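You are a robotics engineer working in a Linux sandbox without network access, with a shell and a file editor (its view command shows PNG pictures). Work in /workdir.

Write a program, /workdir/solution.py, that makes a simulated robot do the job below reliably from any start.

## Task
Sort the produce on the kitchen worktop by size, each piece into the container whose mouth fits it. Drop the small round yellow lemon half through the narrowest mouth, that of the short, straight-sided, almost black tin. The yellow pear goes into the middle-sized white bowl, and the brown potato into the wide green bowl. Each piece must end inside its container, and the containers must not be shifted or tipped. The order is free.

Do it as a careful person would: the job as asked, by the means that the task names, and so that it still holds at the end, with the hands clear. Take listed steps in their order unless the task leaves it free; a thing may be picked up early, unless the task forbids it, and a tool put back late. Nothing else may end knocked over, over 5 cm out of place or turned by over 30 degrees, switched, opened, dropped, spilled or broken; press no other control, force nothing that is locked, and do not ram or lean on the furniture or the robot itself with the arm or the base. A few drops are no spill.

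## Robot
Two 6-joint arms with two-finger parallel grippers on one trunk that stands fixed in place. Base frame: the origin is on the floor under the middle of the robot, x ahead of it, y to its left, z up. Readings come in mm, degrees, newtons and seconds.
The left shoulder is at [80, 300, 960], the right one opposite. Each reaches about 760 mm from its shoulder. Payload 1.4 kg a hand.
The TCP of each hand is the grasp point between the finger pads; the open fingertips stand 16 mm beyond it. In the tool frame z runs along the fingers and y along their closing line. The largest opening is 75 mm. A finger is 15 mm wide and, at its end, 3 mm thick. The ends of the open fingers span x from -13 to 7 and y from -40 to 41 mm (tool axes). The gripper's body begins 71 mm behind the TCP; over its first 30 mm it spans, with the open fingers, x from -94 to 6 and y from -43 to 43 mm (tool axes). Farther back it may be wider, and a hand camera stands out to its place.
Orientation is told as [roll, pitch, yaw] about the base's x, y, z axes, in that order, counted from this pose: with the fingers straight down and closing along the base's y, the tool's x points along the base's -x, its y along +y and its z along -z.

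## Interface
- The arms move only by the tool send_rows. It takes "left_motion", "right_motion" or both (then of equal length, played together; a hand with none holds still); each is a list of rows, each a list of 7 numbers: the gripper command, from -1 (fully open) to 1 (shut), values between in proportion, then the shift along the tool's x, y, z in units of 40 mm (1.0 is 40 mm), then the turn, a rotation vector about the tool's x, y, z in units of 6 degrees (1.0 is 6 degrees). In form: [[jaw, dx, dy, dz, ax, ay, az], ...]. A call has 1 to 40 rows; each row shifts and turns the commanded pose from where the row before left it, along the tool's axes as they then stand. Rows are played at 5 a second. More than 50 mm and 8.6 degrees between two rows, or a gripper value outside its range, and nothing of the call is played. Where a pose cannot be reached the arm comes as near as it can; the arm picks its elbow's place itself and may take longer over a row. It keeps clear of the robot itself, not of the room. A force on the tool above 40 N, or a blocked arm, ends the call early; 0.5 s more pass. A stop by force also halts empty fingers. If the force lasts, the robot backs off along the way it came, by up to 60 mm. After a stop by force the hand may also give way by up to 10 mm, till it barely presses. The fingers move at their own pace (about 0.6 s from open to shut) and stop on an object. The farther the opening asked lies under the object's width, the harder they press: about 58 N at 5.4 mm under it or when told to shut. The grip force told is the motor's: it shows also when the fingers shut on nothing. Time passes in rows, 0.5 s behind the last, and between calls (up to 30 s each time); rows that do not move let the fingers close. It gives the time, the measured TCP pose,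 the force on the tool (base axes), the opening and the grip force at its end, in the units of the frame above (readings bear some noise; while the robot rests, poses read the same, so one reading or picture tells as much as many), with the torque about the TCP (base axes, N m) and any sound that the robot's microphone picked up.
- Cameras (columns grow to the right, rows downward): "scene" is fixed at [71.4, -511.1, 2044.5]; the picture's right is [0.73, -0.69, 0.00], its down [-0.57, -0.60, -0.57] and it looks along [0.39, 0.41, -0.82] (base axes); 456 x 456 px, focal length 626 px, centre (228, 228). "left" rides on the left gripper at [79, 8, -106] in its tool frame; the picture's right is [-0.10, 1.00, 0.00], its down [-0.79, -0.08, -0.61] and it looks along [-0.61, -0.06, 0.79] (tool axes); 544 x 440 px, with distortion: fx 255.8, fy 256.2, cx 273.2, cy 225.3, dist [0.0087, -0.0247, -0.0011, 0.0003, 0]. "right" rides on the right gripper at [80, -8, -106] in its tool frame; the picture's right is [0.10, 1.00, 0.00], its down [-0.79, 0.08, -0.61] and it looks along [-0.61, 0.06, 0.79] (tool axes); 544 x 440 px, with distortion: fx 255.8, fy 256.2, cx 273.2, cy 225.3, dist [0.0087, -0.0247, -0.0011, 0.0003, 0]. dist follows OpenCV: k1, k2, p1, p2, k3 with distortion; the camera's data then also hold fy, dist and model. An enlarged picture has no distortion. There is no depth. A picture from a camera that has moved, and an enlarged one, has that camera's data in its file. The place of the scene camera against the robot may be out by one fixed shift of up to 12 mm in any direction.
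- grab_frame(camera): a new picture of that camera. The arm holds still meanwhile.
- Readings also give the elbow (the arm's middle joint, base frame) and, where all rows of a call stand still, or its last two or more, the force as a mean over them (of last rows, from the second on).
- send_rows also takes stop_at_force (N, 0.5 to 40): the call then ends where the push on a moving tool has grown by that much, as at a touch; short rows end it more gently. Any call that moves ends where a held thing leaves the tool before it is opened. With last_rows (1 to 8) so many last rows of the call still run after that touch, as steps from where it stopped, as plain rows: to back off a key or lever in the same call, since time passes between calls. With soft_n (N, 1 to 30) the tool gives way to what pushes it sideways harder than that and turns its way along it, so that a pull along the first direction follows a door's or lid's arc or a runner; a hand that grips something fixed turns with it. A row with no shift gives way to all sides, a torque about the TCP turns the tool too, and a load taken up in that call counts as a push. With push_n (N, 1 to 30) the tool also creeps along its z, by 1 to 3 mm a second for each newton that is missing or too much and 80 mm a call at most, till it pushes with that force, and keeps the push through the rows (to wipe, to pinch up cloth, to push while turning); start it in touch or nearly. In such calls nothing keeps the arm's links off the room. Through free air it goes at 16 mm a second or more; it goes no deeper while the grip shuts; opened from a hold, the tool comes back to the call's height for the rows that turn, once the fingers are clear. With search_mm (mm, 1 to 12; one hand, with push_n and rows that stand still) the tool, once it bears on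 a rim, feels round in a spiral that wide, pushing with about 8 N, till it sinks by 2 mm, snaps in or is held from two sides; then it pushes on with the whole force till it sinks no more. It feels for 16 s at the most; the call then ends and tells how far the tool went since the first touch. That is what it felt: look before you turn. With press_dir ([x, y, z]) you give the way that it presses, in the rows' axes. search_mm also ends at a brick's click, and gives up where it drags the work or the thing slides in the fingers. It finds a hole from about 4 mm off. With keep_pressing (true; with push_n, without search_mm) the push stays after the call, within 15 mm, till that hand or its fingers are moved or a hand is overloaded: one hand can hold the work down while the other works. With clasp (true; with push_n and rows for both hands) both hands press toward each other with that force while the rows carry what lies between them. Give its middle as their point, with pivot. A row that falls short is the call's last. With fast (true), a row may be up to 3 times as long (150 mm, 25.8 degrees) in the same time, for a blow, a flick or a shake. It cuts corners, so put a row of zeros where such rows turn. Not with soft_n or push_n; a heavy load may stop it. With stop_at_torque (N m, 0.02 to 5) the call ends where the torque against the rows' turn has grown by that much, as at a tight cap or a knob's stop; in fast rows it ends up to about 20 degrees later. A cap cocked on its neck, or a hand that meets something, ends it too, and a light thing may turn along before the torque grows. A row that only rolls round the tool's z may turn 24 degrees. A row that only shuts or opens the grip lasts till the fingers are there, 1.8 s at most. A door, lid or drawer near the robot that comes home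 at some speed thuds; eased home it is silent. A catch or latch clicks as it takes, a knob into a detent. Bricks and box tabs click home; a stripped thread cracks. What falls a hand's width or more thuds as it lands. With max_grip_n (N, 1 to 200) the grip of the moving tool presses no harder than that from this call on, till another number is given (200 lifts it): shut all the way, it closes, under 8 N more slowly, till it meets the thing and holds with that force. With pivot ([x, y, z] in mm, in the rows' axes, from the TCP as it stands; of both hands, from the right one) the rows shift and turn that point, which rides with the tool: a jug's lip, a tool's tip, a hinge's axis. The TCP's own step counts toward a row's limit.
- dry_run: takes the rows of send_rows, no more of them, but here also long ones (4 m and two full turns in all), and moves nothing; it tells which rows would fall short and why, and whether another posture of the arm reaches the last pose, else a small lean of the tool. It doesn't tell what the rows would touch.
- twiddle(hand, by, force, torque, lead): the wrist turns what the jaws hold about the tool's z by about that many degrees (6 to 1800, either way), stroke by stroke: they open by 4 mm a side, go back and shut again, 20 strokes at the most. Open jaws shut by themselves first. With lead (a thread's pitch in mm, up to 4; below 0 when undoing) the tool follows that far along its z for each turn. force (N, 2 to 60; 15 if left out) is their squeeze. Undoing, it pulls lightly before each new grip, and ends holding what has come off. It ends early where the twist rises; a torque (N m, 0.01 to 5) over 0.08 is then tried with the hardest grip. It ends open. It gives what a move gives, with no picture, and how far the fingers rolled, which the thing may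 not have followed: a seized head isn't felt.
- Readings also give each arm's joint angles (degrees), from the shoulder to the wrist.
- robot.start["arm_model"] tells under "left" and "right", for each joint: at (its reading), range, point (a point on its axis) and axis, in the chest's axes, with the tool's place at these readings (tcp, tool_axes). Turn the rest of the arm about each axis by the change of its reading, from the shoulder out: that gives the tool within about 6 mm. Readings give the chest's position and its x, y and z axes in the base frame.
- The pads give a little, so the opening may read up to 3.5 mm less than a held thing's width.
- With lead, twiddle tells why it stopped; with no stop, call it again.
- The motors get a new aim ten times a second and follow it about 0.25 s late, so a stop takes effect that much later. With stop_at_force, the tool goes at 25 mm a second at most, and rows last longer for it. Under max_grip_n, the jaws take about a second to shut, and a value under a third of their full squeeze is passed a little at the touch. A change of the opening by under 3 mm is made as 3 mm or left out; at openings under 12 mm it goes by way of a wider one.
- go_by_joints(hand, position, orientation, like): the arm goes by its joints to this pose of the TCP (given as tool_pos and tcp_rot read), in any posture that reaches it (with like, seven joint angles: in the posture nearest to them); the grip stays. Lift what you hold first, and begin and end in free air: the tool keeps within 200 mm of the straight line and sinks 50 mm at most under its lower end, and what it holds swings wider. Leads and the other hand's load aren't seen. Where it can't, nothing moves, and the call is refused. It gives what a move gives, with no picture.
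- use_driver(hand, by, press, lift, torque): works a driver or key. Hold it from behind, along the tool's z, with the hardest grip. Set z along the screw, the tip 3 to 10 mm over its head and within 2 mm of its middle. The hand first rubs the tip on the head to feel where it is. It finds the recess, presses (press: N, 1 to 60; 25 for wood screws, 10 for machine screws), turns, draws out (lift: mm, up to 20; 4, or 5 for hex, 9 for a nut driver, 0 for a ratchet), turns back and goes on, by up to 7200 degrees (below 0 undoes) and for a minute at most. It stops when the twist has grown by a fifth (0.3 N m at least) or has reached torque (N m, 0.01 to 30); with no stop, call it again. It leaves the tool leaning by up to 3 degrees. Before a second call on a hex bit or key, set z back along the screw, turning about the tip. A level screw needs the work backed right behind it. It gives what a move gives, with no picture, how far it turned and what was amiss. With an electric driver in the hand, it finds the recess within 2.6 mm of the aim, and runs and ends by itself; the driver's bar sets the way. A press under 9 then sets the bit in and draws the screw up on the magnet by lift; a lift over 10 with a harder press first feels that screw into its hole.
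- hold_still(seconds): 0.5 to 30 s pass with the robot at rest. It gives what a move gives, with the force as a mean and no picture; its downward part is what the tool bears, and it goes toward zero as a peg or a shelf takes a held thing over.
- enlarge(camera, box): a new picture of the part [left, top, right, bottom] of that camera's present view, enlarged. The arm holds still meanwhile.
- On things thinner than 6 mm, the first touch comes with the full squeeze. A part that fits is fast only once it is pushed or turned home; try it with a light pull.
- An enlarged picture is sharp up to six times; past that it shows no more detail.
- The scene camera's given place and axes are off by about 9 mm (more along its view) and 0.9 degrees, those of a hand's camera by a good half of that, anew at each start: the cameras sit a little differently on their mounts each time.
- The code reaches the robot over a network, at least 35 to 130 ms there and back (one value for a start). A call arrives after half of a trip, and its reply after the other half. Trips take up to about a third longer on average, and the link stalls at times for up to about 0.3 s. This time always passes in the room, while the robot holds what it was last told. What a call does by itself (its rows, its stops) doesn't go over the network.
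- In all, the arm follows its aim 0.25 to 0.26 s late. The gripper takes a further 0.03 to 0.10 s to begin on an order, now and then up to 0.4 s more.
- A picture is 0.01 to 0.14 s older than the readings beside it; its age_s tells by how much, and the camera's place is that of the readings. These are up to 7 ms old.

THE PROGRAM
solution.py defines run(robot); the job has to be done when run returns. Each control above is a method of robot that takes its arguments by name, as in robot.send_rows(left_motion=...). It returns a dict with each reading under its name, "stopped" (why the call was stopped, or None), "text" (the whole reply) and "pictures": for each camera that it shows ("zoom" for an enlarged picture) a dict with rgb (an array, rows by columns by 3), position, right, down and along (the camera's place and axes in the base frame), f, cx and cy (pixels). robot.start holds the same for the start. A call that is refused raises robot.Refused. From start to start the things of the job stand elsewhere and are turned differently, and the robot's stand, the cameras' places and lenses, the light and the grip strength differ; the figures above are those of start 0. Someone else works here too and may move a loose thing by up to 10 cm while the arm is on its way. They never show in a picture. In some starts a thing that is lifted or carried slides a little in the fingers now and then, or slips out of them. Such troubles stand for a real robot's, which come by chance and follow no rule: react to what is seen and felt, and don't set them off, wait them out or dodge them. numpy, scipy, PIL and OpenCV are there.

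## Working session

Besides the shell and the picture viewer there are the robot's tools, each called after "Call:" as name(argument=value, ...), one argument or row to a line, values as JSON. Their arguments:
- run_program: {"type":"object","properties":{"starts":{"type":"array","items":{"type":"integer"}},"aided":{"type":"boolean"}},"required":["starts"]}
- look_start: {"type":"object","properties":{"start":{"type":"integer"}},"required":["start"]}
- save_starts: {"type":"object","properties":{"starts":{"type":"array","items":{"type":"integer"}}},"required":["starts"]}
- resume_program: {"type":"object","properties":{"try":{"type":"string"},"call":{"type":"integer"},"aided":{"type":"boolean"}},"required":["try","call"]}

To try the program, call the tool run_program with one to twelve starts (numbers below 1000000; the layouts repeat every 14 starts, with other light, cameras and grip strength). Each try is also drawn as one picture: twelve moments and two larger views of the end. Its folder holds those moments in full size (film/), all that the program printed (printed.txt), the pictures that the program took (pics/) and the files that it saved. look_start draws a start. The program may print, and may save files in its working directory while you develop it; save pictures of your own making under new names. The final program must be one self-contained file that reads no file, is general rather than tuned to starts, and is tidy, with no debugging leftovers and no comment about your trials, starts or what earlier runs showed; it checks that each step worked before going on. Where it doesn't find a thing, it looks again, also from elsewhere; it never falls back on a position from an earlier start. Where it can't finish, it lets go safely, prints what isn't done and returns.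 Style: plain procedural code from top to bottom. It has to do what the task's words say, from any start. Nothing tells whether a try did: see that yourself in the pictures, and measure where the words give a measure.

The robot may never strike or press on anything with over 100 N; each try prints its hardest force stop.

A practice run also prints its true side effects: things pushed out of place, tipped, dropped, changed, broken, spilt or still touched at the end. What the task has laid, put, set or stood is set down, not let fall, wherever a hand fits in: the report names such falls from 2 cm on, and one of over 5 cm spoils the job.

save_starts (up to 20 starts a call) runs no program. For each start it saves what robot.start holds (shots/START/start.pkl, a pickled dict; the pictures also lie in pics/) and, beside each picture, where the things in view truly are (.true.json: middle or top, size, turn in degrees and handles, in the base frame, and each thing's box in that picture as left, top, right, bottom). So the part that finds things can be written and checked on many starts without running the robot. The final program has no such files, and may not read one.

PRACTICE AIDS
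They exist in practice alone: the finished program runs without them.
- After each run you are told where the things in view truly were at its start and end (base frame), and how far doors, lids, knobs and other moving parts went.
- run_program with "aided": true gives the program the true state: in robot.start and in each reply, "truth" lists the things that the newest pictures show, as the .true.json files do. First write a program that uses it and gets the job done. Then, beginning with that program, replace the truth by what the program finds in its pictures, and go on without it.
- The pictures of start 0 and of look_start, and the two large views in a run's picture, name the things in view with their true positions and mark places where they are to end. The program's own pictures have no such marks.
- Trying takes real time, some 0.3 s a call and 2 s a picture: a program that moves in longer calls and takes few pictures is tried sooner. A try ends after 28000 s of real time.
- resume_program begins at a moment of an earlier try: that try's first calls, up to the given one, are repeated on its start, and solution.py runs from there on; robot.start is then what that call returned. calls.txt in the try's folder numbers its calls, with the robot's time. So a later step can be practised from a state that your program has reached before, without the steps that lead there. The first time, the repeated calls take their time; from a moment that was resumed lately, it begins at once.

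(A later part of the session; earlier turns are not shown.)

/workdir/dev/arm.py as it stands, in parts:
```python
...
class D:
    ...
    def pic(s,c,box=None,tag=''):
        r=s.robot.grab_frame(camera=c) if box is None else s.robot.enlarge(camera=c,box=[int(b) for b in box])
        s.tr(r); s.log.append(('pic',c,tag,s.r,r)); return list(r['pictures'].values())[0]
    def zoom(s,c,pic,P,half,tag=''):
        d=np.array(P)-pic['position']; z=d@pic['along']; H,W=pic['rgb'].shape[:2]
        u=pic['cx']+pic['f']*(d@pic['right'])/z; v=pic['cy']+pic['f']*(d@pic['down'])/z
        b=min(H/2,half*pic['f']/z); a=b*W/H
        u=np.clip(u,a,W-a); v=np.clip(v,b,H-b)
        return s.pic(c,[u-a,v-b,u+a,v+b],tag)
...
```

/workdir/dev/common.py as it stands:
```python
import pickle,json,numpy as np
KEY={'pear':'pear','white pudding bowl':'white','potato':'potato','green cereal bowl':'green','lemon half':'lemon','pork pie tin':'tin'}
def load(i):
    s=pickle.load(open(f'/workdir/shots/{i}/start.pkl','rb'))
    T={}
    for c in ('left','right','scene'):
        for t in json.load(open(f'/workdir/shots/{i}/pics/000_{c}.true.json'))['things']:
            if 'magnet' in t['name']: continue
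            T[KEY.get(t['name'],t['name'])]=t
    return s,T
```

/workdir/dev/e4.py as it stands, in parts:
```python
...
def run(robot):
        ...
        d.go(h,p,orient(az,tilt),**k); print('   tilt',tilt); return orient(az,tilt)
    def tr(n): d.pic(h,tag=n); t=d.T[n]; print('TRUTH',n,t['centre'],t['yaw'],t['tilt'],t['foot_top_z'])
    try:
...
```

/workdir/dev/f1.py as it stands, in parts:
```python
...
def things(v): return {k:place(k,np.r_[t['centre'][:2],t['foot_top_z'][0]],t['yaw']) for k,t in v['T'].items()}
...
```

View /workdir/dev/v.png

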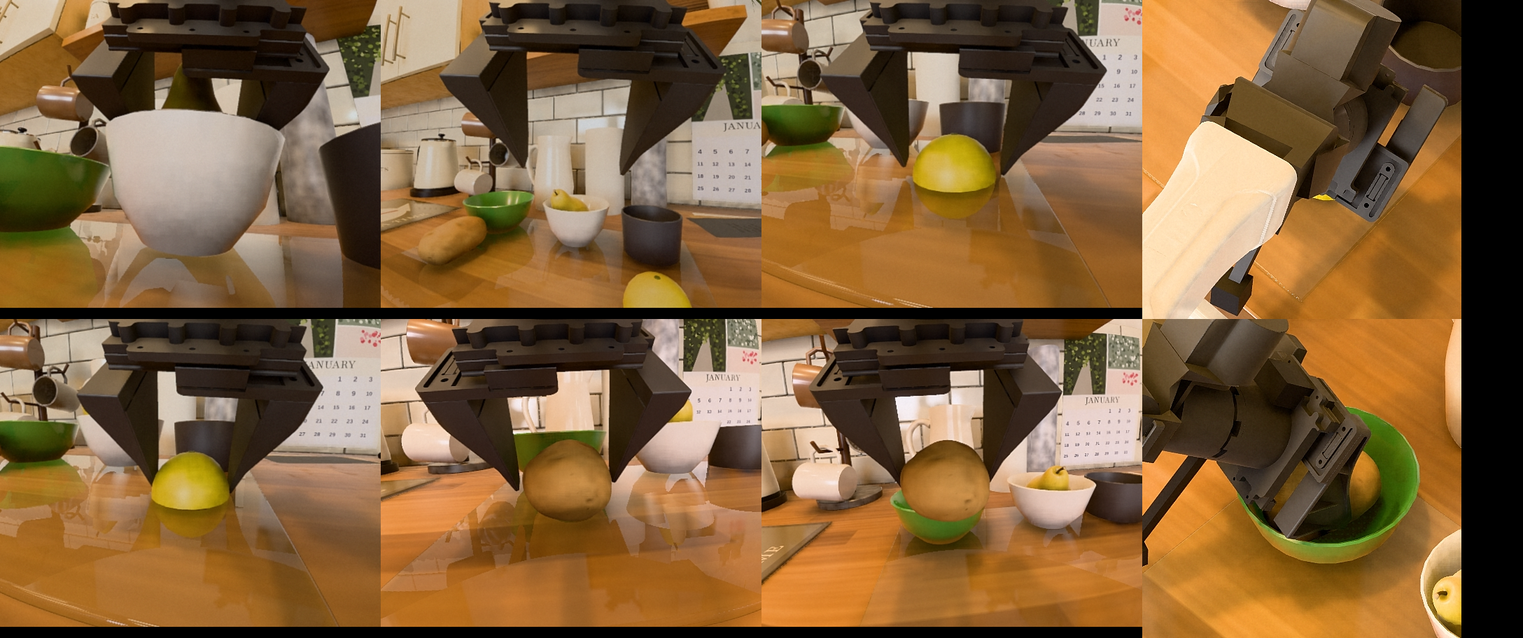

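```bash
cd /workdir
cat > dev/p1.py <<'E'
"""Sort a pear, a lemon half and a potato into the containers whose mouths fit them.

The things are found by fitting their outlines in the pictures of all cameras. One Kalman filter holds their places
and the pose errors of the scene camera and of both hands. Grasps and releases are planned against a model of the
gripper, so that it keeps off the containers and the worktop. Units are mm, degrees and newtons, in the base frame.
"""
import cv2
import numpy as np
from scipy.spatial.transform import Rotation

# ---------------------------------------------------------------- the job and its things

GOALS = {"pear": "white bowl", "lemon half": "tin", "potato": "green bowl"}
NAMES = ("green bowl", "pear", "lemon half", "white bowl", "tin", "potato")
COLOURS = {"green bowl": "green", "pear": "yellow", "lemon half": "yellow",
           "white bowl": "white", "tin": "dark", "potato": "brown"}

# Round things as (height, radius): containers from their foot, pieces from the middle of their widest part.
PROFILES = {
    "green bowl": [(0, 34), (6, 34.5), (12, 42), (22, 54), (35, 60.5), (48, 64), (61, 69.5)],
    "white bowl": [(0, 29), (6, 30.5), (12, 37.5), (22, 46), (35, 51.5), (50, 55.3), (66, 60)],
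    "tin": [(0, 40.7), (60, 44.2)],
    "pear": [(-33, 11.5), (-30, 19.5), (-25, 25.6), (-18, 30.3), (-9, 33.8), (0, 34.8), (9, 33.6), (19, 28.7),
             (29, 22.6), (39, 18.7), (49, 16), (59, 13.6), (64, 10.4), (66.3, 7.6)],
    "lemon half": [(32.3 * np.sin(a), 32.3 * np.cos(a)) for a in np.linspace(0, 1.5, 12)],
}
POTATO_HALF_SIZE = (46, 32, 26.5)
WALL = 4
FLOOR = 6
WORKTOP_HEIGHT, WORKTOP_SPREAD = 910, 25  # a usual worktop; the pictures tell the true height

# ---------------------------------------------------------------- the robot

HANDS = ("left", "right")
HIP = {"left": np.array([60., 300, 960]), "right": np.array([60., -300, 960])}  # first axis, at shoulder height
SHOULDER_OFFSET, UPPER_ARM, FOREARM, WRIST = 20, 264, np.hypot(245, 60), 74
STRAIGHT_ELBOW = np.degrees(np.arctan2(60, 245))
WRIST_TO_TCP = np.array([44, 0, 166.3])
JOINT_FRICTION = np.array([.15, .55, .45, .45, .05, .05])  # how far each joint trails its command
FULL_OPENING = 75
GRIP_FORCE = 25
UP = np.array([0., 0, 1])
FINGERS_DOWN = np.diag([-1., 1, -1])

# Outline of the right hand's open fingers in its tool frame. The left hand is its mirror image.
FINGER_EDGES = np.array([
    [(-40, -38.7, -28), (-11.3, -37.2, 5.5), (1.6, -37.2, 15.6), (8.2, -38.5, 15.7), (8.7, -43.8, -14.5),
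     (8.3, -59.5, -51), (5.9, -61.3, -69.2), (-35.6, -61.8, -68.8)],
    [(-52.2, 39.4, -42.5), (-11.3, 37.2, 5.5), (1.6, 37.2, 15.6), (8.2, 38.5, 15.7), (8.7, 43.8, -14.5),
     (8.7, 60.7, -54.9), (8.7, 60.7, -62.5), (-39.5, 60.5, -62.6)]])

# The filter's state: shift and turn of each camera's carrier, the worktop's height, each thing's place and yaw.
CARRIER = {name: slice(6 * i, 6 * i + 6) for i, name in enumerate(("scene",) + HANDS)}
WORKTOP = 18
SLOT = {name: slice(19 + 4 * i, 23 + 4 * i) for i, name in enumerate(NAMES)}
STATE_SIZE = 19 + 4 * len(NAMES)


# ---------------------------------------------------------------- geometry

def turn(axes, angles):
    return Rotation.from_euler(axes, angles, degrees=True).as_matrix()


def from_vector(vector):
    return Rotation.from_rotvec(vector, degrees=True).as_matrix()


def to_vector(matrix):
    return Rotation.from_matrix(matrix).as_rotvec(degrees=True)


def length(vectors):
    return np.linalg.norm(vectors, axis=-1)


def unit(vectors):
    return vectors / (length(vectors)[..., None] + 1e-9)


def ramp(value, zero_at, one_at):
    return np.clip((value - zero_at) / (one_at - zero_at), 0, 1)


def grid(*axes):
    return np.stack(np.meshgrid(*axes, indexing="ij"), -1).reshape(-1, len(axes))


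def ring(radius, height, count=40):
    angles = np.arange(count) * 2 * np.pi / count
    return np.c_[radius * np.cos(angles), radius * np.sin(angles), np.full(count, height)]


def sphere(count):
    index = np.arange(count) + .5
    height, angle = 1 - 2 * index / count, index * np.pi * (3 - 5 ** .5)
    radius = np.sqrt(1 - height ** 2)
    return np.c_[radius * np.cos(angle), radius * np.sin(angle), height]


def surface_points(name):
    if name in PROFILES:
        return np.vstack([ring(radius, height) for height, radius in PROFILES[name]])
    points = sphere(700)
    bluntness = (np.abs(points[:, 0]) ** 2.8 + length(points[:, 1:]) ** 2.8) ** (1 / 2.8)
    return points / bluntness[:, None] * POTATO_HALF_SIZE


SHAPES = {name: surface_points(name) for name in NAMES}


def new_job(robot):
    state = np.zeros(STATE_SIZE)
    state[WORKTOP] = WORKTOP_HEIGHT
    spread = np.ones(STATE_SIZE)
    spread[WORKTOP] = WORKTOP_SPREAD
    spread[CARRIER["scene"]] = 8, 8, 10, .6, .6, .6
    for hand in HANDS:
        spread[CARRIER[hand]] = 3.5, 3.5, 3.5, 2, 2, 3.5
    job = {"robot": robot, "readings": robot.start, "state": state, "cov": np.diag(spread ** 2),
           "random": np.random.default_rng(0), "stance": {}, "wood": {}, "mount": {}, "last_look": {},
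           "held": None, "inside": {}, "opening": dict.fromkeys(HANDS, FULL_OPENING)}
    job["command"] = {hand: read_pose(job, hand) for hand in HANDS}
    return job


def thing_pose(job, name, state=None):
    values = (job["state"] if state is None else state)[SLOT[name]]
    return values[:3].copy(), turn("z", values[3]) @ job["stance"][name]


def thing_points(job, name, state=None):
    position, axes = thing_pose(job, name, state)
    return SHAPES[name] @ axes.T + position


# ---------------------------------------------------------------- kinematics

def tool_axes(heading, tilt, lean=0, roll=0):
    """Axes of a tool that is tilted from straight down toward a heading."""
    return turn("z", heading) @ turn("YXZ", [-tilt, lean, roll]) @ FINGERS_DOWN


def level(heading):
    return turn("z", heading)[:, 0]


def bearing(hand, point):
    return np.degrees(np.arctan2(point[1] - HIP[hand][1], point[0] - HIP[hand][0]))


def arm_points(hand, joints):
    """Shoulder, elbow and the two wrist joints."""
    swing, shoulder, elbow, wrist = joints[:4]
    outward = level(swing)
    points = [HIP[hand] + SHOULDER_OFFSET * outward]
    for size, angle in ((UPPER_ARM, shoulder), (FOREARM, shoulder + elbow - STRAIGHT_ELBOW),
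                        (WRIST, shoulder + elbow + wrist)):
        points.append(points[-1] + size * (np.sin(np.radians(angle)) * outward + np.cos(np.radians(angle)) * UP))
    return np.array(points)


def pose_of_joints(hand, joints):
    axes = tool_axes(joints[0], 180 - joints[1:4].sum(), joints[4], joints[5])
    return arm_points(hand, joints)[-1] + axes @ WRIST_TO_TCP, axes


def nearest_joints(hand, pose):
    """Joint angles for a pose, without regard to their limits; beyond reach the elbow is straight."""
    position, axes = pose
    centre = position - axes @ WRIST_TO_TCP
    swing = bearing(hand, centre)
    local = turn("z", -swing) @ axes @ FINGERS_DOWN
    tilt = -np.arctan2(local[0, 2], local[2, 2])
    lean, roll = -np.arcsin(np.clip(local[1, 2], -1, 1)), np.arctan2(local[1, 0], local[1, 1])
    out = length((centre - HIP[hand])[:2]) - SHOULDER_OFFSET - WRIST * np.sin(tilt)
    rise = centre[2] - HIP[hand][2] + WRIST * np.cos(tilt)
    bend = np.arccos(np.clip((out ** 2 + rise ** 2 - UPPER_ARM ** 2 - FOREARM ** 2) / (2 * UPPER_ARM * FOREARM), -1, 1))
    shoulder = np.arctan2(out, rise) - np.arctan2(FOREARM * np.sin(bend), UPPER_ARM + FOREARM * np.cos(bend))
    elbow = bend + np.radians(STRAIGHT_ELBOW)
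    return np.r_[swing, np.degrees([shoulder, elbow, np.pi - tilt - shoulder - elbow, lean, roll])]


def within_limits(joints, spare=0):
    low = np.array([-120, -60, STRAIGHT_ELBOW + 7, -86, -80, -115]) + spare
    high = np.array([120, 110, 165, 86, 80, 115]) - spare / 3
    return np.clip(joints, low, high)


def read_pose(job, hand):
    readings = job["readings"]
    return np.array(readings[hand + "_tool_pos"], float), turn("xyz", readings[hand + "_tcp_rot"]) @ FINGERS_DOWN


def read_opening(job, hand):
    return job["readings"][hand + "_gripper_width"]


def corrected(pose, error):
    return pose[0] + pose[1] @ error[:3], pose[1] @ from_vector(error[3:])


def true_pose(job, hand):
    return corrected(read_pose(job, hand), job["state"][CARRIER[hand]])


def joints_for(job, hand, pose):
    """The joint readings at which the tool truly has this pose."""
    error = job["state"][CARRIER[hand]]
    axes = pose[1] @ from_vector(error[3:]).T
    return nearest_joints(hand, (pose[0] - axes @ error[:3], axes))


def in_reach(job, hand, pose, spare=6):
    joints = joints_for(job, hand, pose)
    return np.array_equal(joints, within_limits(joints, spare))


def least_tilt(job, hand, position, heading, tilt):
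    """The first tilt from the given one on at which the tool reaches the position, or None."""
    for tried in np.arange(tilt, 100, 1.5):
        if in_reach(job, hand, (position, tool_axes(heading, tried))):
            return tried
    return None


def reachable_pose(job, hand, position, heading, tilt):
    tilt = least_tilt(job, hand, position, heading, tilt)
    return None if tilt is None else (position, tool_axes(heading, tilt))


# ---------------------------------------------------------------- motion

def straight_line(start, end, step):
    shift, twist = end[0] - start[0], to_vector(start[1].T @ end[1])
    count = int(max(length(shift) / step, length(twist) / (step / 5))) + 1
    return [(start[0] + shift * part, start[1] @ from_vector(twist * part)) for part in np.arange(1, count + 1) / count]


def play(job, hand, commands, **options):
    """Send commanded poses as rows. Returns whether all of them were played."""
    jaw = float(1 - 2 * job["opening"][hand] / FULL_OPENING)
    for first in range(0, len(commands), 40):
        rows = []
        position, axes = job["command"][hand]
        for next_position, next_axes in commands[first:first + 40]:
            shift, twist = axes.T @ (next_position - position), to_vector(axes.T @ next_axes)
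            rows.append([jaw] + (shift / 40).tolist() + (twist / 6).tolist())
            position, axes = next_position, next_axes
        reply = job["readings"] = job["robot"].send_rows(**{hand + "_motion": rows}, **options)
        if reply["stopped"] or "out of reach" in reply["text"]:
            job["command"][hand] = read_pose(job, hand)
            return False
        job["command"][hand] = position, axes
    return True


def move(job, hand, poses, step=25):
    """Take the tool through true poses on straight lines, leading each joint by its friction."""
    path = [true_pose(job, hand)]
    for pose in poses:
        path += straight_line(path[-1], pose, step)
    joints = nearest_joints(hand, read_pose(job, hand))
    lead = np.clip(nearest_joints(hand, job["command"][hand]) - joints, -JOINT_FRICTION, JOINT_FRICTION)
    commands = [job["command"][hand]]
    for pose in path[1:]:
        wanted = within_limits(joints_for(job, hand, pose))
        lead = np.clip(lead + 3 * (wanted - joints), -JOINT_FRICTION, JOINT_FRICTION)
        joints = wanted
        commands += straight_line(commands[-1], pose_of_joints(hand, joints + lead), 40)
    return play(job, hand, commands[1:] + commands[-1:])


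def settle(job, hand, pose, tolerance=1.2, tries=4):
    """Nudge the joints until the readings put the tool at the true pose."""
    wanted = within_limits(joints_for(job, hand, pose))
    for _ in range(tries):
        if length(true_pose(job, hand)[0] - pose[0]) < tolerance:
            break
        joints = nearest_joints(hand, read_pose(job, hand))
        command = nearest_joints(hand, job["command"][hand])
        way = np.sign(wanted - joints)
        lead = way * np.clip((command - joints) * way, .8 * JOINT_FRICTION, JOINT_FRICTION + .9)
        command = np.where(np.abs(wanted - joints) < .08, command, wanted + lead)
        commands = straight_line(job["command"][hand], pose_of_joints(hand, command), 20)
        if not play(job, hand, commands + commands[-1:]):
            return False
    return True


def set_opening(job, hand, opening):
    job["opening"][hand] = min(opening, FULL_OPENING)
    play(job, hand, [job["command"][hand]] * 4, max_grip_n=GRIP_FORCE)
    return read_opening(job, hand)


E
cat > dev/p2.py <<'E'
# ---------------------------------------------------------------- pictures

def make_view(picture):
    """An undistorted picture with its pinhole camera and its brightness and colour channels for edge finding."""
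    rgb, focal = np.ascontiguousarray(picture["rgb"], np.uint8), picture["f"]
    if picture.get("dist") is not None:
        pinhole = np.array([[focal, 0, picture["cx"]], [0, focal, picture["cy"]], [0, 0, 1]])
        lens = pinhole.copy()
        lens[1, 1] = picture.get("fy", focal)
        rgb = cv2.undistort(rgb, lens, np.array(picture["dist"], float), None, pinhole)
    smooth = cv2.GaussianBlur(rgb.astype(np.float32), (0, 0), .8)
    red, green, blue = np.moveaxis(np.log(smooth + 25), 2, 0)
    axes = Rotation.from_matrix(np.c_[picture["right"], picture["down"], picture["along"]]).as_matrix()
    return {"rgb": smooth, "channels": np.dstack([.4 * red + .4 * green + .2 * blue, 3 * (red - green), green - blue]),
            "size": np.array(rgb.shape[1::-1]), "f": focal, "centre": np.array([picture["cx"], picture["cy"]]) - .5,
            "eye": np.array(picture["position"], float), "axes": axes}


def depth_of(view, points):
    return (points - view["eye"]) @ view["axes"][:, 2]


def project(view, points):
    local = (points - view["eye"]) @ view["axes"]
    return view["centre"] + view["f"] * local[..., :2] / np.maximum(local[..., 2:], 5)


def pixel_rate(view, points, directions):
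    """Pixels along the given picture directions for each mm that the points move in the base frame."""
    local = (points - view["eye"]) @ view["axes"]
    rate = np.c_[directions, -(directions * local[:, :2]).sum(1) / local[:, 2]] * view["f"] / local[:, 2:]
    return rate @ view["axes"].T


def sample(image, pixels):
    """Values at a two-dimensional array of pixels."""
    pixels = pixels.astype(np.float32)
    return np.concatenate([cv2.remap(image, part[..., 0], part[..., 1], cv2.INTER_LINEAR,
                                     borderMode=cv2.BORDER_REPLICATE)
                           for part in np.array_split(pixels, len(pixels) // 30000 + 1)])


def paint(mask, pixels, border=5):
    hull = cv2.convexHull(np.clip(pixels, -9000, 9000).round().astype(np.int32))
    cv2.fillConvexPoly(mask, hull, 1)
    cv2.polylines(mask, [hull], True, 1, border)


def in_sight(view, mask, pixels):
    index = np.clip(pixels, 0, view["size"] - 1).round().astype(int)
    return ((pixels > 4) & (pixels < view["size"] - 5)).all(-1) & (mask[index[..., 1], index[..., 0]] == 0)


def find_edges(view, pixels, normals, reach, colour=None):
    """Offset along each normal to the likeliest edge within reach, and how clear that edge is, from 0 to 1."""
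    offsets = np.arange(-np.ceil(reach) - 1, np.ceil(reach) + 1.1, .5)
    line = pixels[:, None] + normals[:, None] * offsets[:, None]
    aside = 1.5 * (normals[:, ::-1] * [1, -1])[:, None]
    strips = [sample(view["channels"], line + side * aside) for side in (-1, 0, 1)]
    profile = sum(strips) / 3
    slope = length(profile[:, 2:] - profile[:, :-2])
    before, peak, after = slope[:, :-2], slope[:, 1:-1], slope[:, 2:]
    offsets, line = offsets[2:-2], line[:, 2:-2]
    across = length(strips[2] - strips[0])[:, 2:-2] / 3
    clear = ramp(peak - 1.5 * across, .005, .035) * (peak >= before) * (peak >= after)
    merit = clear * peak / (peak + .08) * np.exp(-.8 * (offsets / reach) ** 2)
    if colour:
        within = sample(view["colours"][colour], line - 2.5 * normals[:, None])
        merit *= .3 + within
        if colour != "brown":
            merit *= 1.4 - sample(view["colours"][colour], line + 2.5 * normals[:, None])
    best = np.arange(len(pixels)), merit.argmax(1)
    fraction = .25 * (before - after)[best] / np.minimum((before - 2 * peak + after)[best], -1e-6)
    return offsets[best[1]] + np.clip(fraction, -.5, .5), clear[best]


def robust_step(rates, misses, weights, scales, information, pull):
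    """One least-squares step with a prior, in which misses beyond their scale count less and less."""
    step = np.zeros(rates.shape[1])
    for _ in range(5):
        weighted = rates.T * (weights / (1 + ((misses - rates @ step) / scales) ** 2) ** 2)
        total = information + weighted @ rates
        step = np.linalg.solve(total, weighted @ misses + information @ pull)
    return step, total


# ---------------------------------------------------------------- the robot in the pictures

def finger_edges(hand, opening):
    edges = FINGER_EDGES + np.array([-1, 1])[:, None, None] * [0, (opening - FULL_OPENING) / 2, 0]
    return edges if hand == "right" else edges[::-1] * [1, -1, 1]


def finger_outline(view, edges):
    counts = (8, 3, 1, 5, 10, 3, 6)
    segment = np.repeat(range(len(counts)), counts)
    part = np.concatenate([(np.arange(count) + .5) / count for count in counts])[:, None]
    points = edges[:, segment] * (1 - part) + edges[:, segment + 1] * part
    along = unit(np.diff(project(view, edges), axis=1))[:, segment]
    normals = along[..., ::-1] * [1, -1] * np.array([-1, 1])[:, None, None]
    return points.reshape(-1, 3), normals.reshape(-1, 2)


def calibrate_mount(job, hand, picture):
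    """Find where the camera sits on the hand from the outline of the fingers; the best fit so far is kept."""
    view = make_view(picture)
    position, axes = read_pose(job, hand)
    given_eye, given_axes = axes.T @ (view["eye"] - position), axes.T @ view["axes"]
    view.update(eye=given_eye, axes=given_axes)
    edges = finger_edges(hand, read_opening(job, hand))
    points, normals = finger_outline(view, edges)
    shifts = grid(np.arange(-18, 19, 1.2), np.arange(-18, 19, 1.2), np.arange(-18, 19, 2.)) @ given_axes.T
    pixels = project(view, points - shifts[:, None])
    brightness = np.log(view["rgb"].max(2) + 25)
    contrast = sample(brightness, pixels + 3 * normals) - sample(brightness, pixels - 3 * normals)
    view["eye"] = given_eye + shifts[np.tanh(contrast / .4).mean(1).argmax()]
    information = np.diag(np.repeat([4.5, .3], 3) ** -2)
    for reach in (5, 4, 3, 2, 2, 2):
        points, normals = finger_outline(view, edges)
        misses, clear = find_edges(view, project(view, points), normals, reach)
        rate = pixel_rate(view, points, normals)
        rates = -np.c_[rate, np.radians(np.cross(points - view["eye"], rate))]
        pull = np.r_[given_eye - view["eye"], to_vector(given_axes @ view["axes"].T)]
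        step, _ = robust_step(rates, misses, 2 * clear, reach / 2, information, pull)
        view.update(eye=view["eye"] + step[:3], axes=from_vector(step[3:]) @ view["axes"])
    match = np.mean(clear * (np.abs(misses) < .8))
    if hand not in job["mount"] or match > job["mount"][hand]["match"]:
        job["mount"][hand] = {"eye": view["eye"], "axes": view["axes"], "match": match}


def robot_mask(job, view):
    """Pixels in which the robot may hide the things."""
    mask = np.zeros(view["size"][::-1], np.uint8)
    for hand in HANDS if view["camera"] == "scene" else (view["camera"],):
        position, axes = true_pose(job, hand)
        opening = read_opening(job, hand)
        parts = list(finger_edges(hand, opening)) + [grid((-94, 7), (-55, 55), (-62, -90))]
        for part in parts:
            paint(mask, project(view, part @ axes.T + position), 9)
        if view["camera"] == "scene":
            links = arm_points(hand, nearest_joints(hand, read_pose(job, hand)))
            palm, camera = position + axes @ [-44, 0, -100], position + axes @ [90, 0, -120]
            for start, end, radius in ((links[0], links[1], 42), (links[1], links[2], 48), (links[2], links[3], 52),
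                                       (links[3], palm, 36), (palm, camera, 16)):
                paint(mask, project(view, np.vstack([start + radius * sphere(60), end + radius * sphere(60)])))
    return mask


# ---------------------------------------------------------------- the things in the pictures

def aim(view, state):
    """Put the view's camera where the state says that it is."""
    position, axes = view["carrier"] = corrected(view["given"], state[CARRIER[view["camera"]]])
    view.update(eye=position + axes @ view["mount"]["eye"], axes=axes @ view["mount"]["axes"])


def colour_maps(job, view):
    """How well each pixel fits each colour, with the worktop's wood as the reference for light and colour cast."""
    red, green, blue = np.moveaxis(np.log(view["rgb"] + 15), 2, 0)
    tones = np.dstack([red - green, green - blue, green])
    wooden = (np.abs(tones - [.42, .9, 4.7]) < [.16, .5, .6]).all(2)
    around = np.zeros(wooden.shape, np.uint8)
    for name in job["stance"]:
        paint(around, project(view, ring(130, job["state"][WORKTOP]) + thing_pose(job, name)[0] * [1, 1, 0]))
    if (wooden & (around > 0)).sum() > 4000:
        job["wood"][view["camera"]] = np.median(tones[wooden & (around > 0)], 0)
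    elif view["camera"] not in job["wood"]:
        job["wood"][view["camera"]] = np.median(tones[wooden], 0) if wooden.sum() > 500 else np.array([.4, .85, 4.75])
    redder, yellower, lighter = np.moveaxis(tones - job["wood"][view["camera"]], 2, 0)
    yellowish = ramp(redder - .05 * yellower, -.11, -.16) * ramp(redder, -.5, -.38) * ramp(yellower, -.5, -.25)
    maps = {"green": ramp(redder, -.25, -.45) * ramp(yellower - redder, -.4, -.1),
            "yellow": yellowish * ramp(lighter, -.35, 0),
            "shaded yellow": yellowish * ramp(yellower, -.2, .1) * ramp(lighter, -1, -.7),
            "white": ramp(yellower, -.2, -.45) * ramp(lighter, -.45, -.1) * ramp(redder, -.6, -.45),
            "dark": ramp(lighter + yellower, -.6, -.95) * ramp(lighter, 0, -.3) * ramp(redder, -.55, -.42),
            "brown": ramp(redder - .05 * yellower, -.17, -.11) * ramp(lighter + yellower, -.9, -.5)}
    return {colour: values.astype(np.float32) for colour, values in maps.items()}


def prepare_view(job, camera, picture):
    view = make_view(picture)
    if camera == "scene":
        view.update(camera=camera, given=(view["eye"], view["axes"]), mount={"eye": np.zeros(3), "axes": np.eye(3)})
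    else:
        view.update(camera=camera, given=read_pose(job, camera), mount=job["mount"][camera])
    aim(view, job["state"])
    view.update(mask=robot_mask(job, view), colours=colour_maps(job, view))
    return view


def outline(view, name, points, count=64):
    """Evenly spaced places on a thing's outline: their points on the thing, their pixels and outward normals."""
    pixels = project(view, points)
    hull = cv2.convexHull(pixels.astype(np.float32), returnPoints=False).ravel()
    hull = np.r_[hull, hull[0]]
    sides = np.diff(pixels[hull], axis=0)
    run = np.r_[0, np.cumsum(length(sides))]
    marks = (np.arange(count) + .5) * run[-1] / count
    side = np.searchsorted(run, marks) - 1
    if name == "pear":  # the hull spans the hollow of its neck
        on_skin = length(np.diff(points[hull], axis=0))[side] < 22
        marks, side = marks[on_skin], side[on_skin]
    places = np.stack([np.interp(marks, run, points[hull, axis]) for axis in range(3)], 1)
    return places, project(view, places), unit(sides[side][:, ::-1] * [1, -1])


def standing(job):
    return [name for name in job["stance"] if name not in job["inside"]]


def hiding_mask(job, view, name, position, state=None):
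    """Pixels in which the robot or a nearer thing hides a thing at this position."""
    mask = view["mask"].copy()
    for other in job["stance"]:
        points = thing_points(job, other, state)
        nearer = length((points.mean(0) - view["eye"])[:2]) < length((position - view["eye"])[:2])
        if other == name or depth_of(view, points).max() < 15:
            continue
        if other in job["inside"]:
            points = points[points[:, 2] > thing_points(job, job["inside"][other], state)[:, 2].max()]
            nearer |= job["inside"][other] == name
        if nearer and len(points):
            paint(mask, project(view, points))
    return mask


def visible_outline(job, view, name, points, state=None):
    """The part of a thing's outline that is in sight, and its share of the whole."""
    if depth_of(view, points).min() < 20:
        return None, 0
    places, pixels, normals = outline(view, name, points)
    seen = in_sight(view, hiding_mask(job, view, name, points.mean(0), state), pixels)
    return ((places[seen], pixels[seen], normals[seen]), seen.mean()) if seen.sum() >= 10 else (None, 0)


def measure_outline(view, name, position, contour, reach):
    """Misses between an outline and the picture, their rates for the thing's shift and yaw, and how well it fits."""
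    places, pixels, normals = contour
    rate = pixel_rate(view, places, normals)
    slack = max(1., length(rate).mean() * {"potato": 2.6, "pear": 1.6}.get(name, 1.1))
    reach = max(reach, 1.5 * slack, 2)
    misses, clear = find_edges(view, pixels, normals, reach, COLOURS[name])
    inner = pixels - normals * (length(rate) * np.array([4, 8, 14])[:, None] + 1)[..., None]
    coloured = sample(view["colours"][COLOURS[name]], inner).mean()
    return {"misses": misses, "weights": .4 * clear / slack ** 2, "scales": np.full(len(misses), reach / 1.5),
            "rates": np.c_[rate, np.radians(np.cross(places - position, rate)[:, 2])],
            "match": np.mean(clear * ramp(np.abs(misses), 1.5 * slack, .75 * slack)) * ramp(coloured, .15, .45)}


def rough_state(job, view):
    """Search the states that the filter allows for the one that lays the outlines best on their colours."""
    parts = {}
    for name in standing(job):
        contour, _ = visible_outline(job, view, name, thing_points(job, name))
        if contour and name != "potato":
            parts[name] = [values[::2] for values in contour]
    if not parts:
        return job["state"].copy(), 0
    root = np.linalg.cholesky(job["cov"])
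    rates = {name: np.stack([state_rates(view, name, places, pixel_rate(view, places, np.tile(way, (len(places), 1))))
                             for way in np.eye(2)], 1) @ root for name, (places, _, _) in parts.items()}
    stacked = np.vstack(list(rates.values())).reshape(-1, STATE_SIZE)
    spread = np.sqrt((stacked ** 2).sum(1).mean())
    if spread < 2:
        return job["state"].copy(), spread
    modes = np.linalg.svd(stacked, full_matrices=False)[2][:8].T
    mean, cov = np.zeros(8), 1.5 * np.eye(8)
    for blur in np.maximum(1.5, spread * np.array([.4, .3, .2, .13, .08])):
        trials = job["random"].multivariate_normal(mean, cov, 1200)
        merit = -.003 * (trials ** 2).sum(1) * len(stacked) / 2
        for name, (_, pixels, normals) in parts.items():
            shifted = pixels + np.moveaxis(rates[name] @ modes @ trials.T, 2, 0)
            colour = cv2.GaussianBlur(view["colours"][COLOURS[name]], (0, 0), blur)
            merit += (sample(colour, shifted - 1.3 * blur * normals)
                      - sample(colour, shifted + 1.3 * blur * normals)).sum(1)
        best = trials[np.argsort(merit)[-40:]]
        mean, cov = best.mean(0), 1.5 * np.cov(best.T)
    return job["state"] + root @ modes @ mean, spread


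def state_rates(view, name, places, rates):
    """Spread the rates for a thing's own pose over the whole state."""
    position, axes = view["carrier"]
    full = np.zeros((len(places), STATE_SIZE))
    full[:, SLOT[name].start:SLOT[name].start + rates.shape[1]] = rates
    full[:, CARRIER[view["camera"]]] = -np.c_[rates[:, :3] @ axes,
                                              np.radians(np.cross(places - position, rates[:, :3])) @ axes]
    return full


def fit_state(job, view, state, reach, ignored=()):
    """Iterated Kalman update from the outlines. Returns the state, its covariance and each thing's fit and share."""
    information = total = np.linalg.inv(job["cov"])
    fits = {}
    for reach in reach * np.array([1, 1, .7, .5, .3, 0, 0, 0]):
        aim(view, state)
        rows, fits = [], {}
        for name in standing(job):
            contour, share = visible_outline(job, view, name, thing_points(job, name, state), state)
            if contour:
                found = measure_outline(view, name, state[SLOT[name]][:3], contour, reach)
                fits[name] = found["match"], share
                if name not in ignored:
                    rows.append((state_rates(view, name, contour[0], found["rates"]),
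                                 found["misses"], found["weights"], found["scales"]))
        if not rows:
            aim(view, job["state"])
            return job["state"], job["cov"], fits
        step, total = robust_step(*map(np.concatenate, zip(*rows)), information, job["state"] - state)
        state = state + step
    aim(view, state)
    cov = np.linalg.inv(total)
    return state, (cov + cov.T) / 2, fits


# ---------------------------------------------------------------- searching for a thing

def stances(name):
    """The ways in which a thing can rest on the worktop."""
    if name == "potato":
        return [turn("z", yaw) for yaw in range(0, 180, 15)]
    if name == "pear":
        return [np.eye(3)] + [turn("yz", [108, yaw]) for yaw in range(0, 360, 20)]
    return [np.eye(3), turn("y", 180)] if name == "lemon half" else [np.eye(3)]


def rest_height(name, stance):
    return -(SHAPES[name] @ stance[2]).min()


def likely_spots(job, view, name):
    """Free spots of the worktop near the robot at which the picture has the thing's colour."""
    spots = grid(np.arange(100, 1000, 4.), np.arange(-1100, 1100, 4.), [job["state"][WORKTOP]])
    spots = spots[np.minimum(*(length(spots - HIP[hand]) for hand in HANDS)) < 880]
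    for other in standing(job):
        if other != name:
            spots = spots[length((spots - thing_pose(job, other)[0])[:, :2]) > 55]
    pixels = project(view, spots + UP * np.ptp(SHAPES[name][:, 2]) * (.35 if name in GOALS else .8))
    colour = sample(cv2.GaussianBlur(view["colours"][COLOURS[name]], (0, 0), 3), pixels[:, None])[:, 0]
    return spots[in_sight(view, view["mask"], pixels) & (depth_of(view, spots) > 90) & (colour > .4)]


def rate_spots(view, name, stance, spots, slopes, mask):
    """How well the thing's outline fits the picture at each of some neighbouring spots."""
    middle = spots.mean(0)
    points = SHAPES[name] @ stance.T + middle + UP * rest_height(name, stance)
    places, _, normals = outline(view, name, points, 36)
    pixels = project(view, places + (spots - middle)[:, None])
    along_x, along_y = sample(slopes[0], pixels), sample(slopes[1], pixels)
    outward = length(along_x * normals[:, :1] + along_y * normals[:, 1:])
    across = length(along_x * normals[:, 1:] - along_y * normals[:, :1])
    merit = (outward - across) / (outward + across + .03)
    margin = normals * (1 + 5 * view["f"] / depth_of(view, middle))
    colour = view["colours"][COLOURS[name]]
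    merit *= .2 + .8 * sample(colour, pixels - margin)
    if name != "potato":
        merit *= 1 - .7 * sample(colour, pixels + margin)
    seen = in_sight(view, mask, pixels)
    return (merit * seen).sum(1) / np.maximum(seen.sum(1), .75 * len(places))


def polish(job, view, name, position, stance):
    """Fit one thing's pose to a picture. Returns the pose and its merit."""
    information = np.diag(np.array([30., 30, 4 + 3 * job["cov"][WORKTOP, WORKTOP] ** .5, 30]) ** -2)
    change, merit = np.zeros(4), 0
    for reach in (5, 4, 3, 2, 0, 0):
        pose = position + change[:3], turn("z", change[3]) @ stance
        contour, share = visible_outline(job, view, name, SHAPES[name] @ pose[1].T + pose[0])
        if not contour:
            return pose, 0
        found = measure_outline(view, name, pose[0], contour, reach * view["f"] / depth_of(view, pose[0]))
        merit = found["match"] * ramp(share, .1, .65)
        change += robust_step(found["rates"], found["misses"], found["weights"], found["scales"],
                              information, -change)[0]
    return pose, merit


def search(job, view, name):
    """Look for a thing all over the worktop. Returns the likeliest poses with their merits, the best first."""
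    spots = likely_spots(job, view, name)
    blurred = cv2.GaussianBlur(view["channels"], (0, 0), 1.3)
    slopes = [cv2.Sobel(blurred, -1, 1, 0) / 4, cv2.Sobel(blurred, -1, 0, 1) / 4]
    size = 160 if view["camera"] == "scene" else 60
    tiles = np.floor(spots[:, 0] / size) * 1000 + np.floor(spots[:, 1] / size)
    rated = []
    for tile in np.unique(tiles):
        near = spots[tiles == tile]
        mask = hiding_mask(job, view, name, near.mean(0))
        for stance in stances(name):
            merit = rate_spots(view, name, stance, near, slopes, mask)
            rated.append((merit.max(), near[merit.argmax()] + UP * rest_height(name, stance), stance))
    rated.sort(key=lambda entry: -entry[0])
    chosen = []
    for _, position, stance in rated:
        if len(chosen) < 10 and sum(length(position - other) < 35 for other, _ in chosen) < 3:
            chosen.append((position, stance))
    return sorted((polish(job, view, name, *pose) for pose in chosen), key=lambda entry: -entry[1])


def put(job, name, pose, spread, resting=True):
    """Enter a thing in the filter anew. The height of a resting thing is tied to the worktop's."""
    slot, cov = SLOT[name], job["cov"]
    job["stance"][name] = pose[1]
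    job["state"][slot] = np.r_[pose[0], 0]
    cov[slot, :] = cov[:, slot] = 0
    if resting:
        height = slot.start + 2
        job["state"][height] = job["state"][WORKTOP] + rest_height(name, pose[1])
        cov[height, :] = cov[WORKTOP, :]
        cov[:, height] = cov[:, WORKTOP]
    cov[slot, slot] += np.diag(np.square(spread))


E
cat > dev/t1.py <<'E'
import sys,time,types; sys.path.insert(0,'/workdir/dev')
from common import *
exec(open('/workdir/dev/p1.py').read()+open('/workdir/dev/p2.py').read())
SHORT={'green bowl':'green','white bowl':'white','lemon half':'lemon','pear':'pear','tin':'tin','potato':'potato'}
res={n:[] for n in NAMES}; mm=[]; t0=time.time()
for i in range(int(sys.argv[1]),int(sys.argv[2])):
    s,T=load(i); job=new_job(types.SimpleNamespace(start=s))
    for h in HANDS: calibrate_mount(job,h,s['pictures'][h]); mm.append(job['mount'][h]['match'])
    v=prepare_view(job,'scene',s['pictures']['scene'])
    for n in NAMES:
        c=search(job,v,n); t=np.array(T[SHORT[n]]['centre'])
        d=[length(project(v,np.r_[p[0][:2],p[0][2]+t[2]-T[SHORT[n]]['foot_top_z'][0]-rest_height(n,p[1])])-project(v,t))*depth_of(v,t)/v['f'] for p,m in c]
        g=max([m for (p,m),e in zip(c,d) if e<48 and p[1][2,2]>.9],default=0); b=max([m for (p,m),e in zip(c,d) if e>=48],default=0); w=max([m for (p,m),e in zip(c,d) if e<48 and p[1][2,2]<.9],default=0)
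        res[n].append((g,b,w))
        if g<max(b,w)+.1 or g<.6: print(i,n,'true %.2f false %.2f stance %.2f'%(g,b,w))
        if c and c[0][1]>.6: put(job,n,c[0][0],[20,20,1,20]); v['colours']=colour_maps(job,v)
for n in NAMES: print(n,np.round(np.percentile(res[n],[0,10,50,90,100],axis=0).T,2).tolist())
print(np.round(np.percentile(mm,[0,10,50]),2),time.time()-t0)
E
cd dev; python3 t1.py 0 30
```

```text
0 pear true 0.99 false 0.61 stance 0.99
0 lemon half true 1.00 false 0.11 stance 0.95
1 pear true 0.84 false 0.00 stance 0.85
2 pear true 0.85 false 0.81 stance 0.96
2 lemon half true 0.95 false 0.01 stance 0.90
3 pear true 0.98 false 0.00 stance 0.93
3 lemon half true 0.00 false 0.00 stance 0.00
4 pear true 0.98 false 0.76 stance 0.96
4 lemon half true 0.99 false 0.09 stance 0.93
5 pear true 0.94 false 0.86 stance 0.92
6 pear true 0.96 false 0.71 stance 1.00
6 lemon half true 0.99 false 0.46 stance 0.96
7 lemon half true 1.00 false 0.00 stance 0.95
8 pear true 0.91 false 0.71 stance 0.97
8 lemon half true 1.00 false 0.00 stance 0.98
10 pear true 0.91 false 0.68 stance 0.92
10 lemon half true 0.57 false 0.00 stance 0.53
12 pear true 0.95 false 0.75 stance 0.92
12 lemon half true 0.99 false 0.20 stance 0.90
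13 pear true 0.92 false 0.67 stance 0.91
13 lemon half true 0.98 false 0.19 stance 0.95
14 pear true 0.95 false 0.60 stance 0.91
15 lemon half true 0.98 false 0.00 stance 0.89
16 pear true 0.97 false 0.55 stance 0.90
16 lemon half true 0.99 false 0.01 stance 0.91
18 pear true 0.91 false 0.67 stance 0.98
18 lemon half true 1.00 false 0.00 stance 0.98
20 pear true 0.87 false 0.76 stance 0.94
20 lemon half true 1.00 false 0.08 stance 0.95
21 pear true 0.80 false 0.70 stance 0.80
21 lemon half true 0.76 false 0.00 stance 0.66
23 pear true 0.94 false 0.70 stance 0.90
23 lemon half true 0.98 false 0.25 stance 0.92
24 pear true 0.00 false 0.66 stance 0.84
24 lemon half true 1.00 false 0.00 stance 0.97
25 pear true 0.88 false 0.74 stance 0.91
25 lemon half true 0.99 false 0.00 stance 0.99
26 pear true 0.96 false 0.78 stance 0.98
26 lemon half true 0.93 false 0.00 stance 0.90
27 pear true 0.94 false 0.70 stance 0.93
27 lemon half true 1.00 false 0.30 stance 0.92
28 pear true 0.93 false 0.53 stance 0.89
29 pear true 0.84 false 0.56 stance 0.82
green bowl [[0.7, 0.83, 0.89, 0.95, 0.99], [0.0, 0.0, 0.01, 0.18, 0.26], [0.0, 0.0, 0.0, 0.0, 0.0]]
pear [[0.0, 0.84, 0.93, 0.99, 1.0], [0.0, 0.5, 0.67, 0.76, 0.86], [0.69, 0.8, 0.91, 0.98, 1.0]]
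lemon half [[0.0, 0.74, 0.99, 1.0, 1.0], [0.0, 0.0, 0.01, 0.26, 0.46], [0.0, 0.63, 0.9, 0.97, 0.99]]
white bowl [[0.82, 0.93, 0.96, 1.0, 1.0], [0.31, 0.36, 0.44, 0.52, 0.61], [0.0, 0.0, 0.0, 0.0, 0.0]]
tin [[0.82, 0.85, 0.92, 0.95, 0.97], [0.21, 0.31, 0.43, 0.54, 0.63], [0.0, 0.0, 0.0, 0.0, 0.0]]
potato [[0.81, 0.85, 0.9, 0.96, 0.99], [0.43, 0.51, 0.59, 0.68, 0.73], [0.0, 0.0, 0.0, 0.0, 0.0]]
[0.7  0.88 0.95] 86.98865866661072
```

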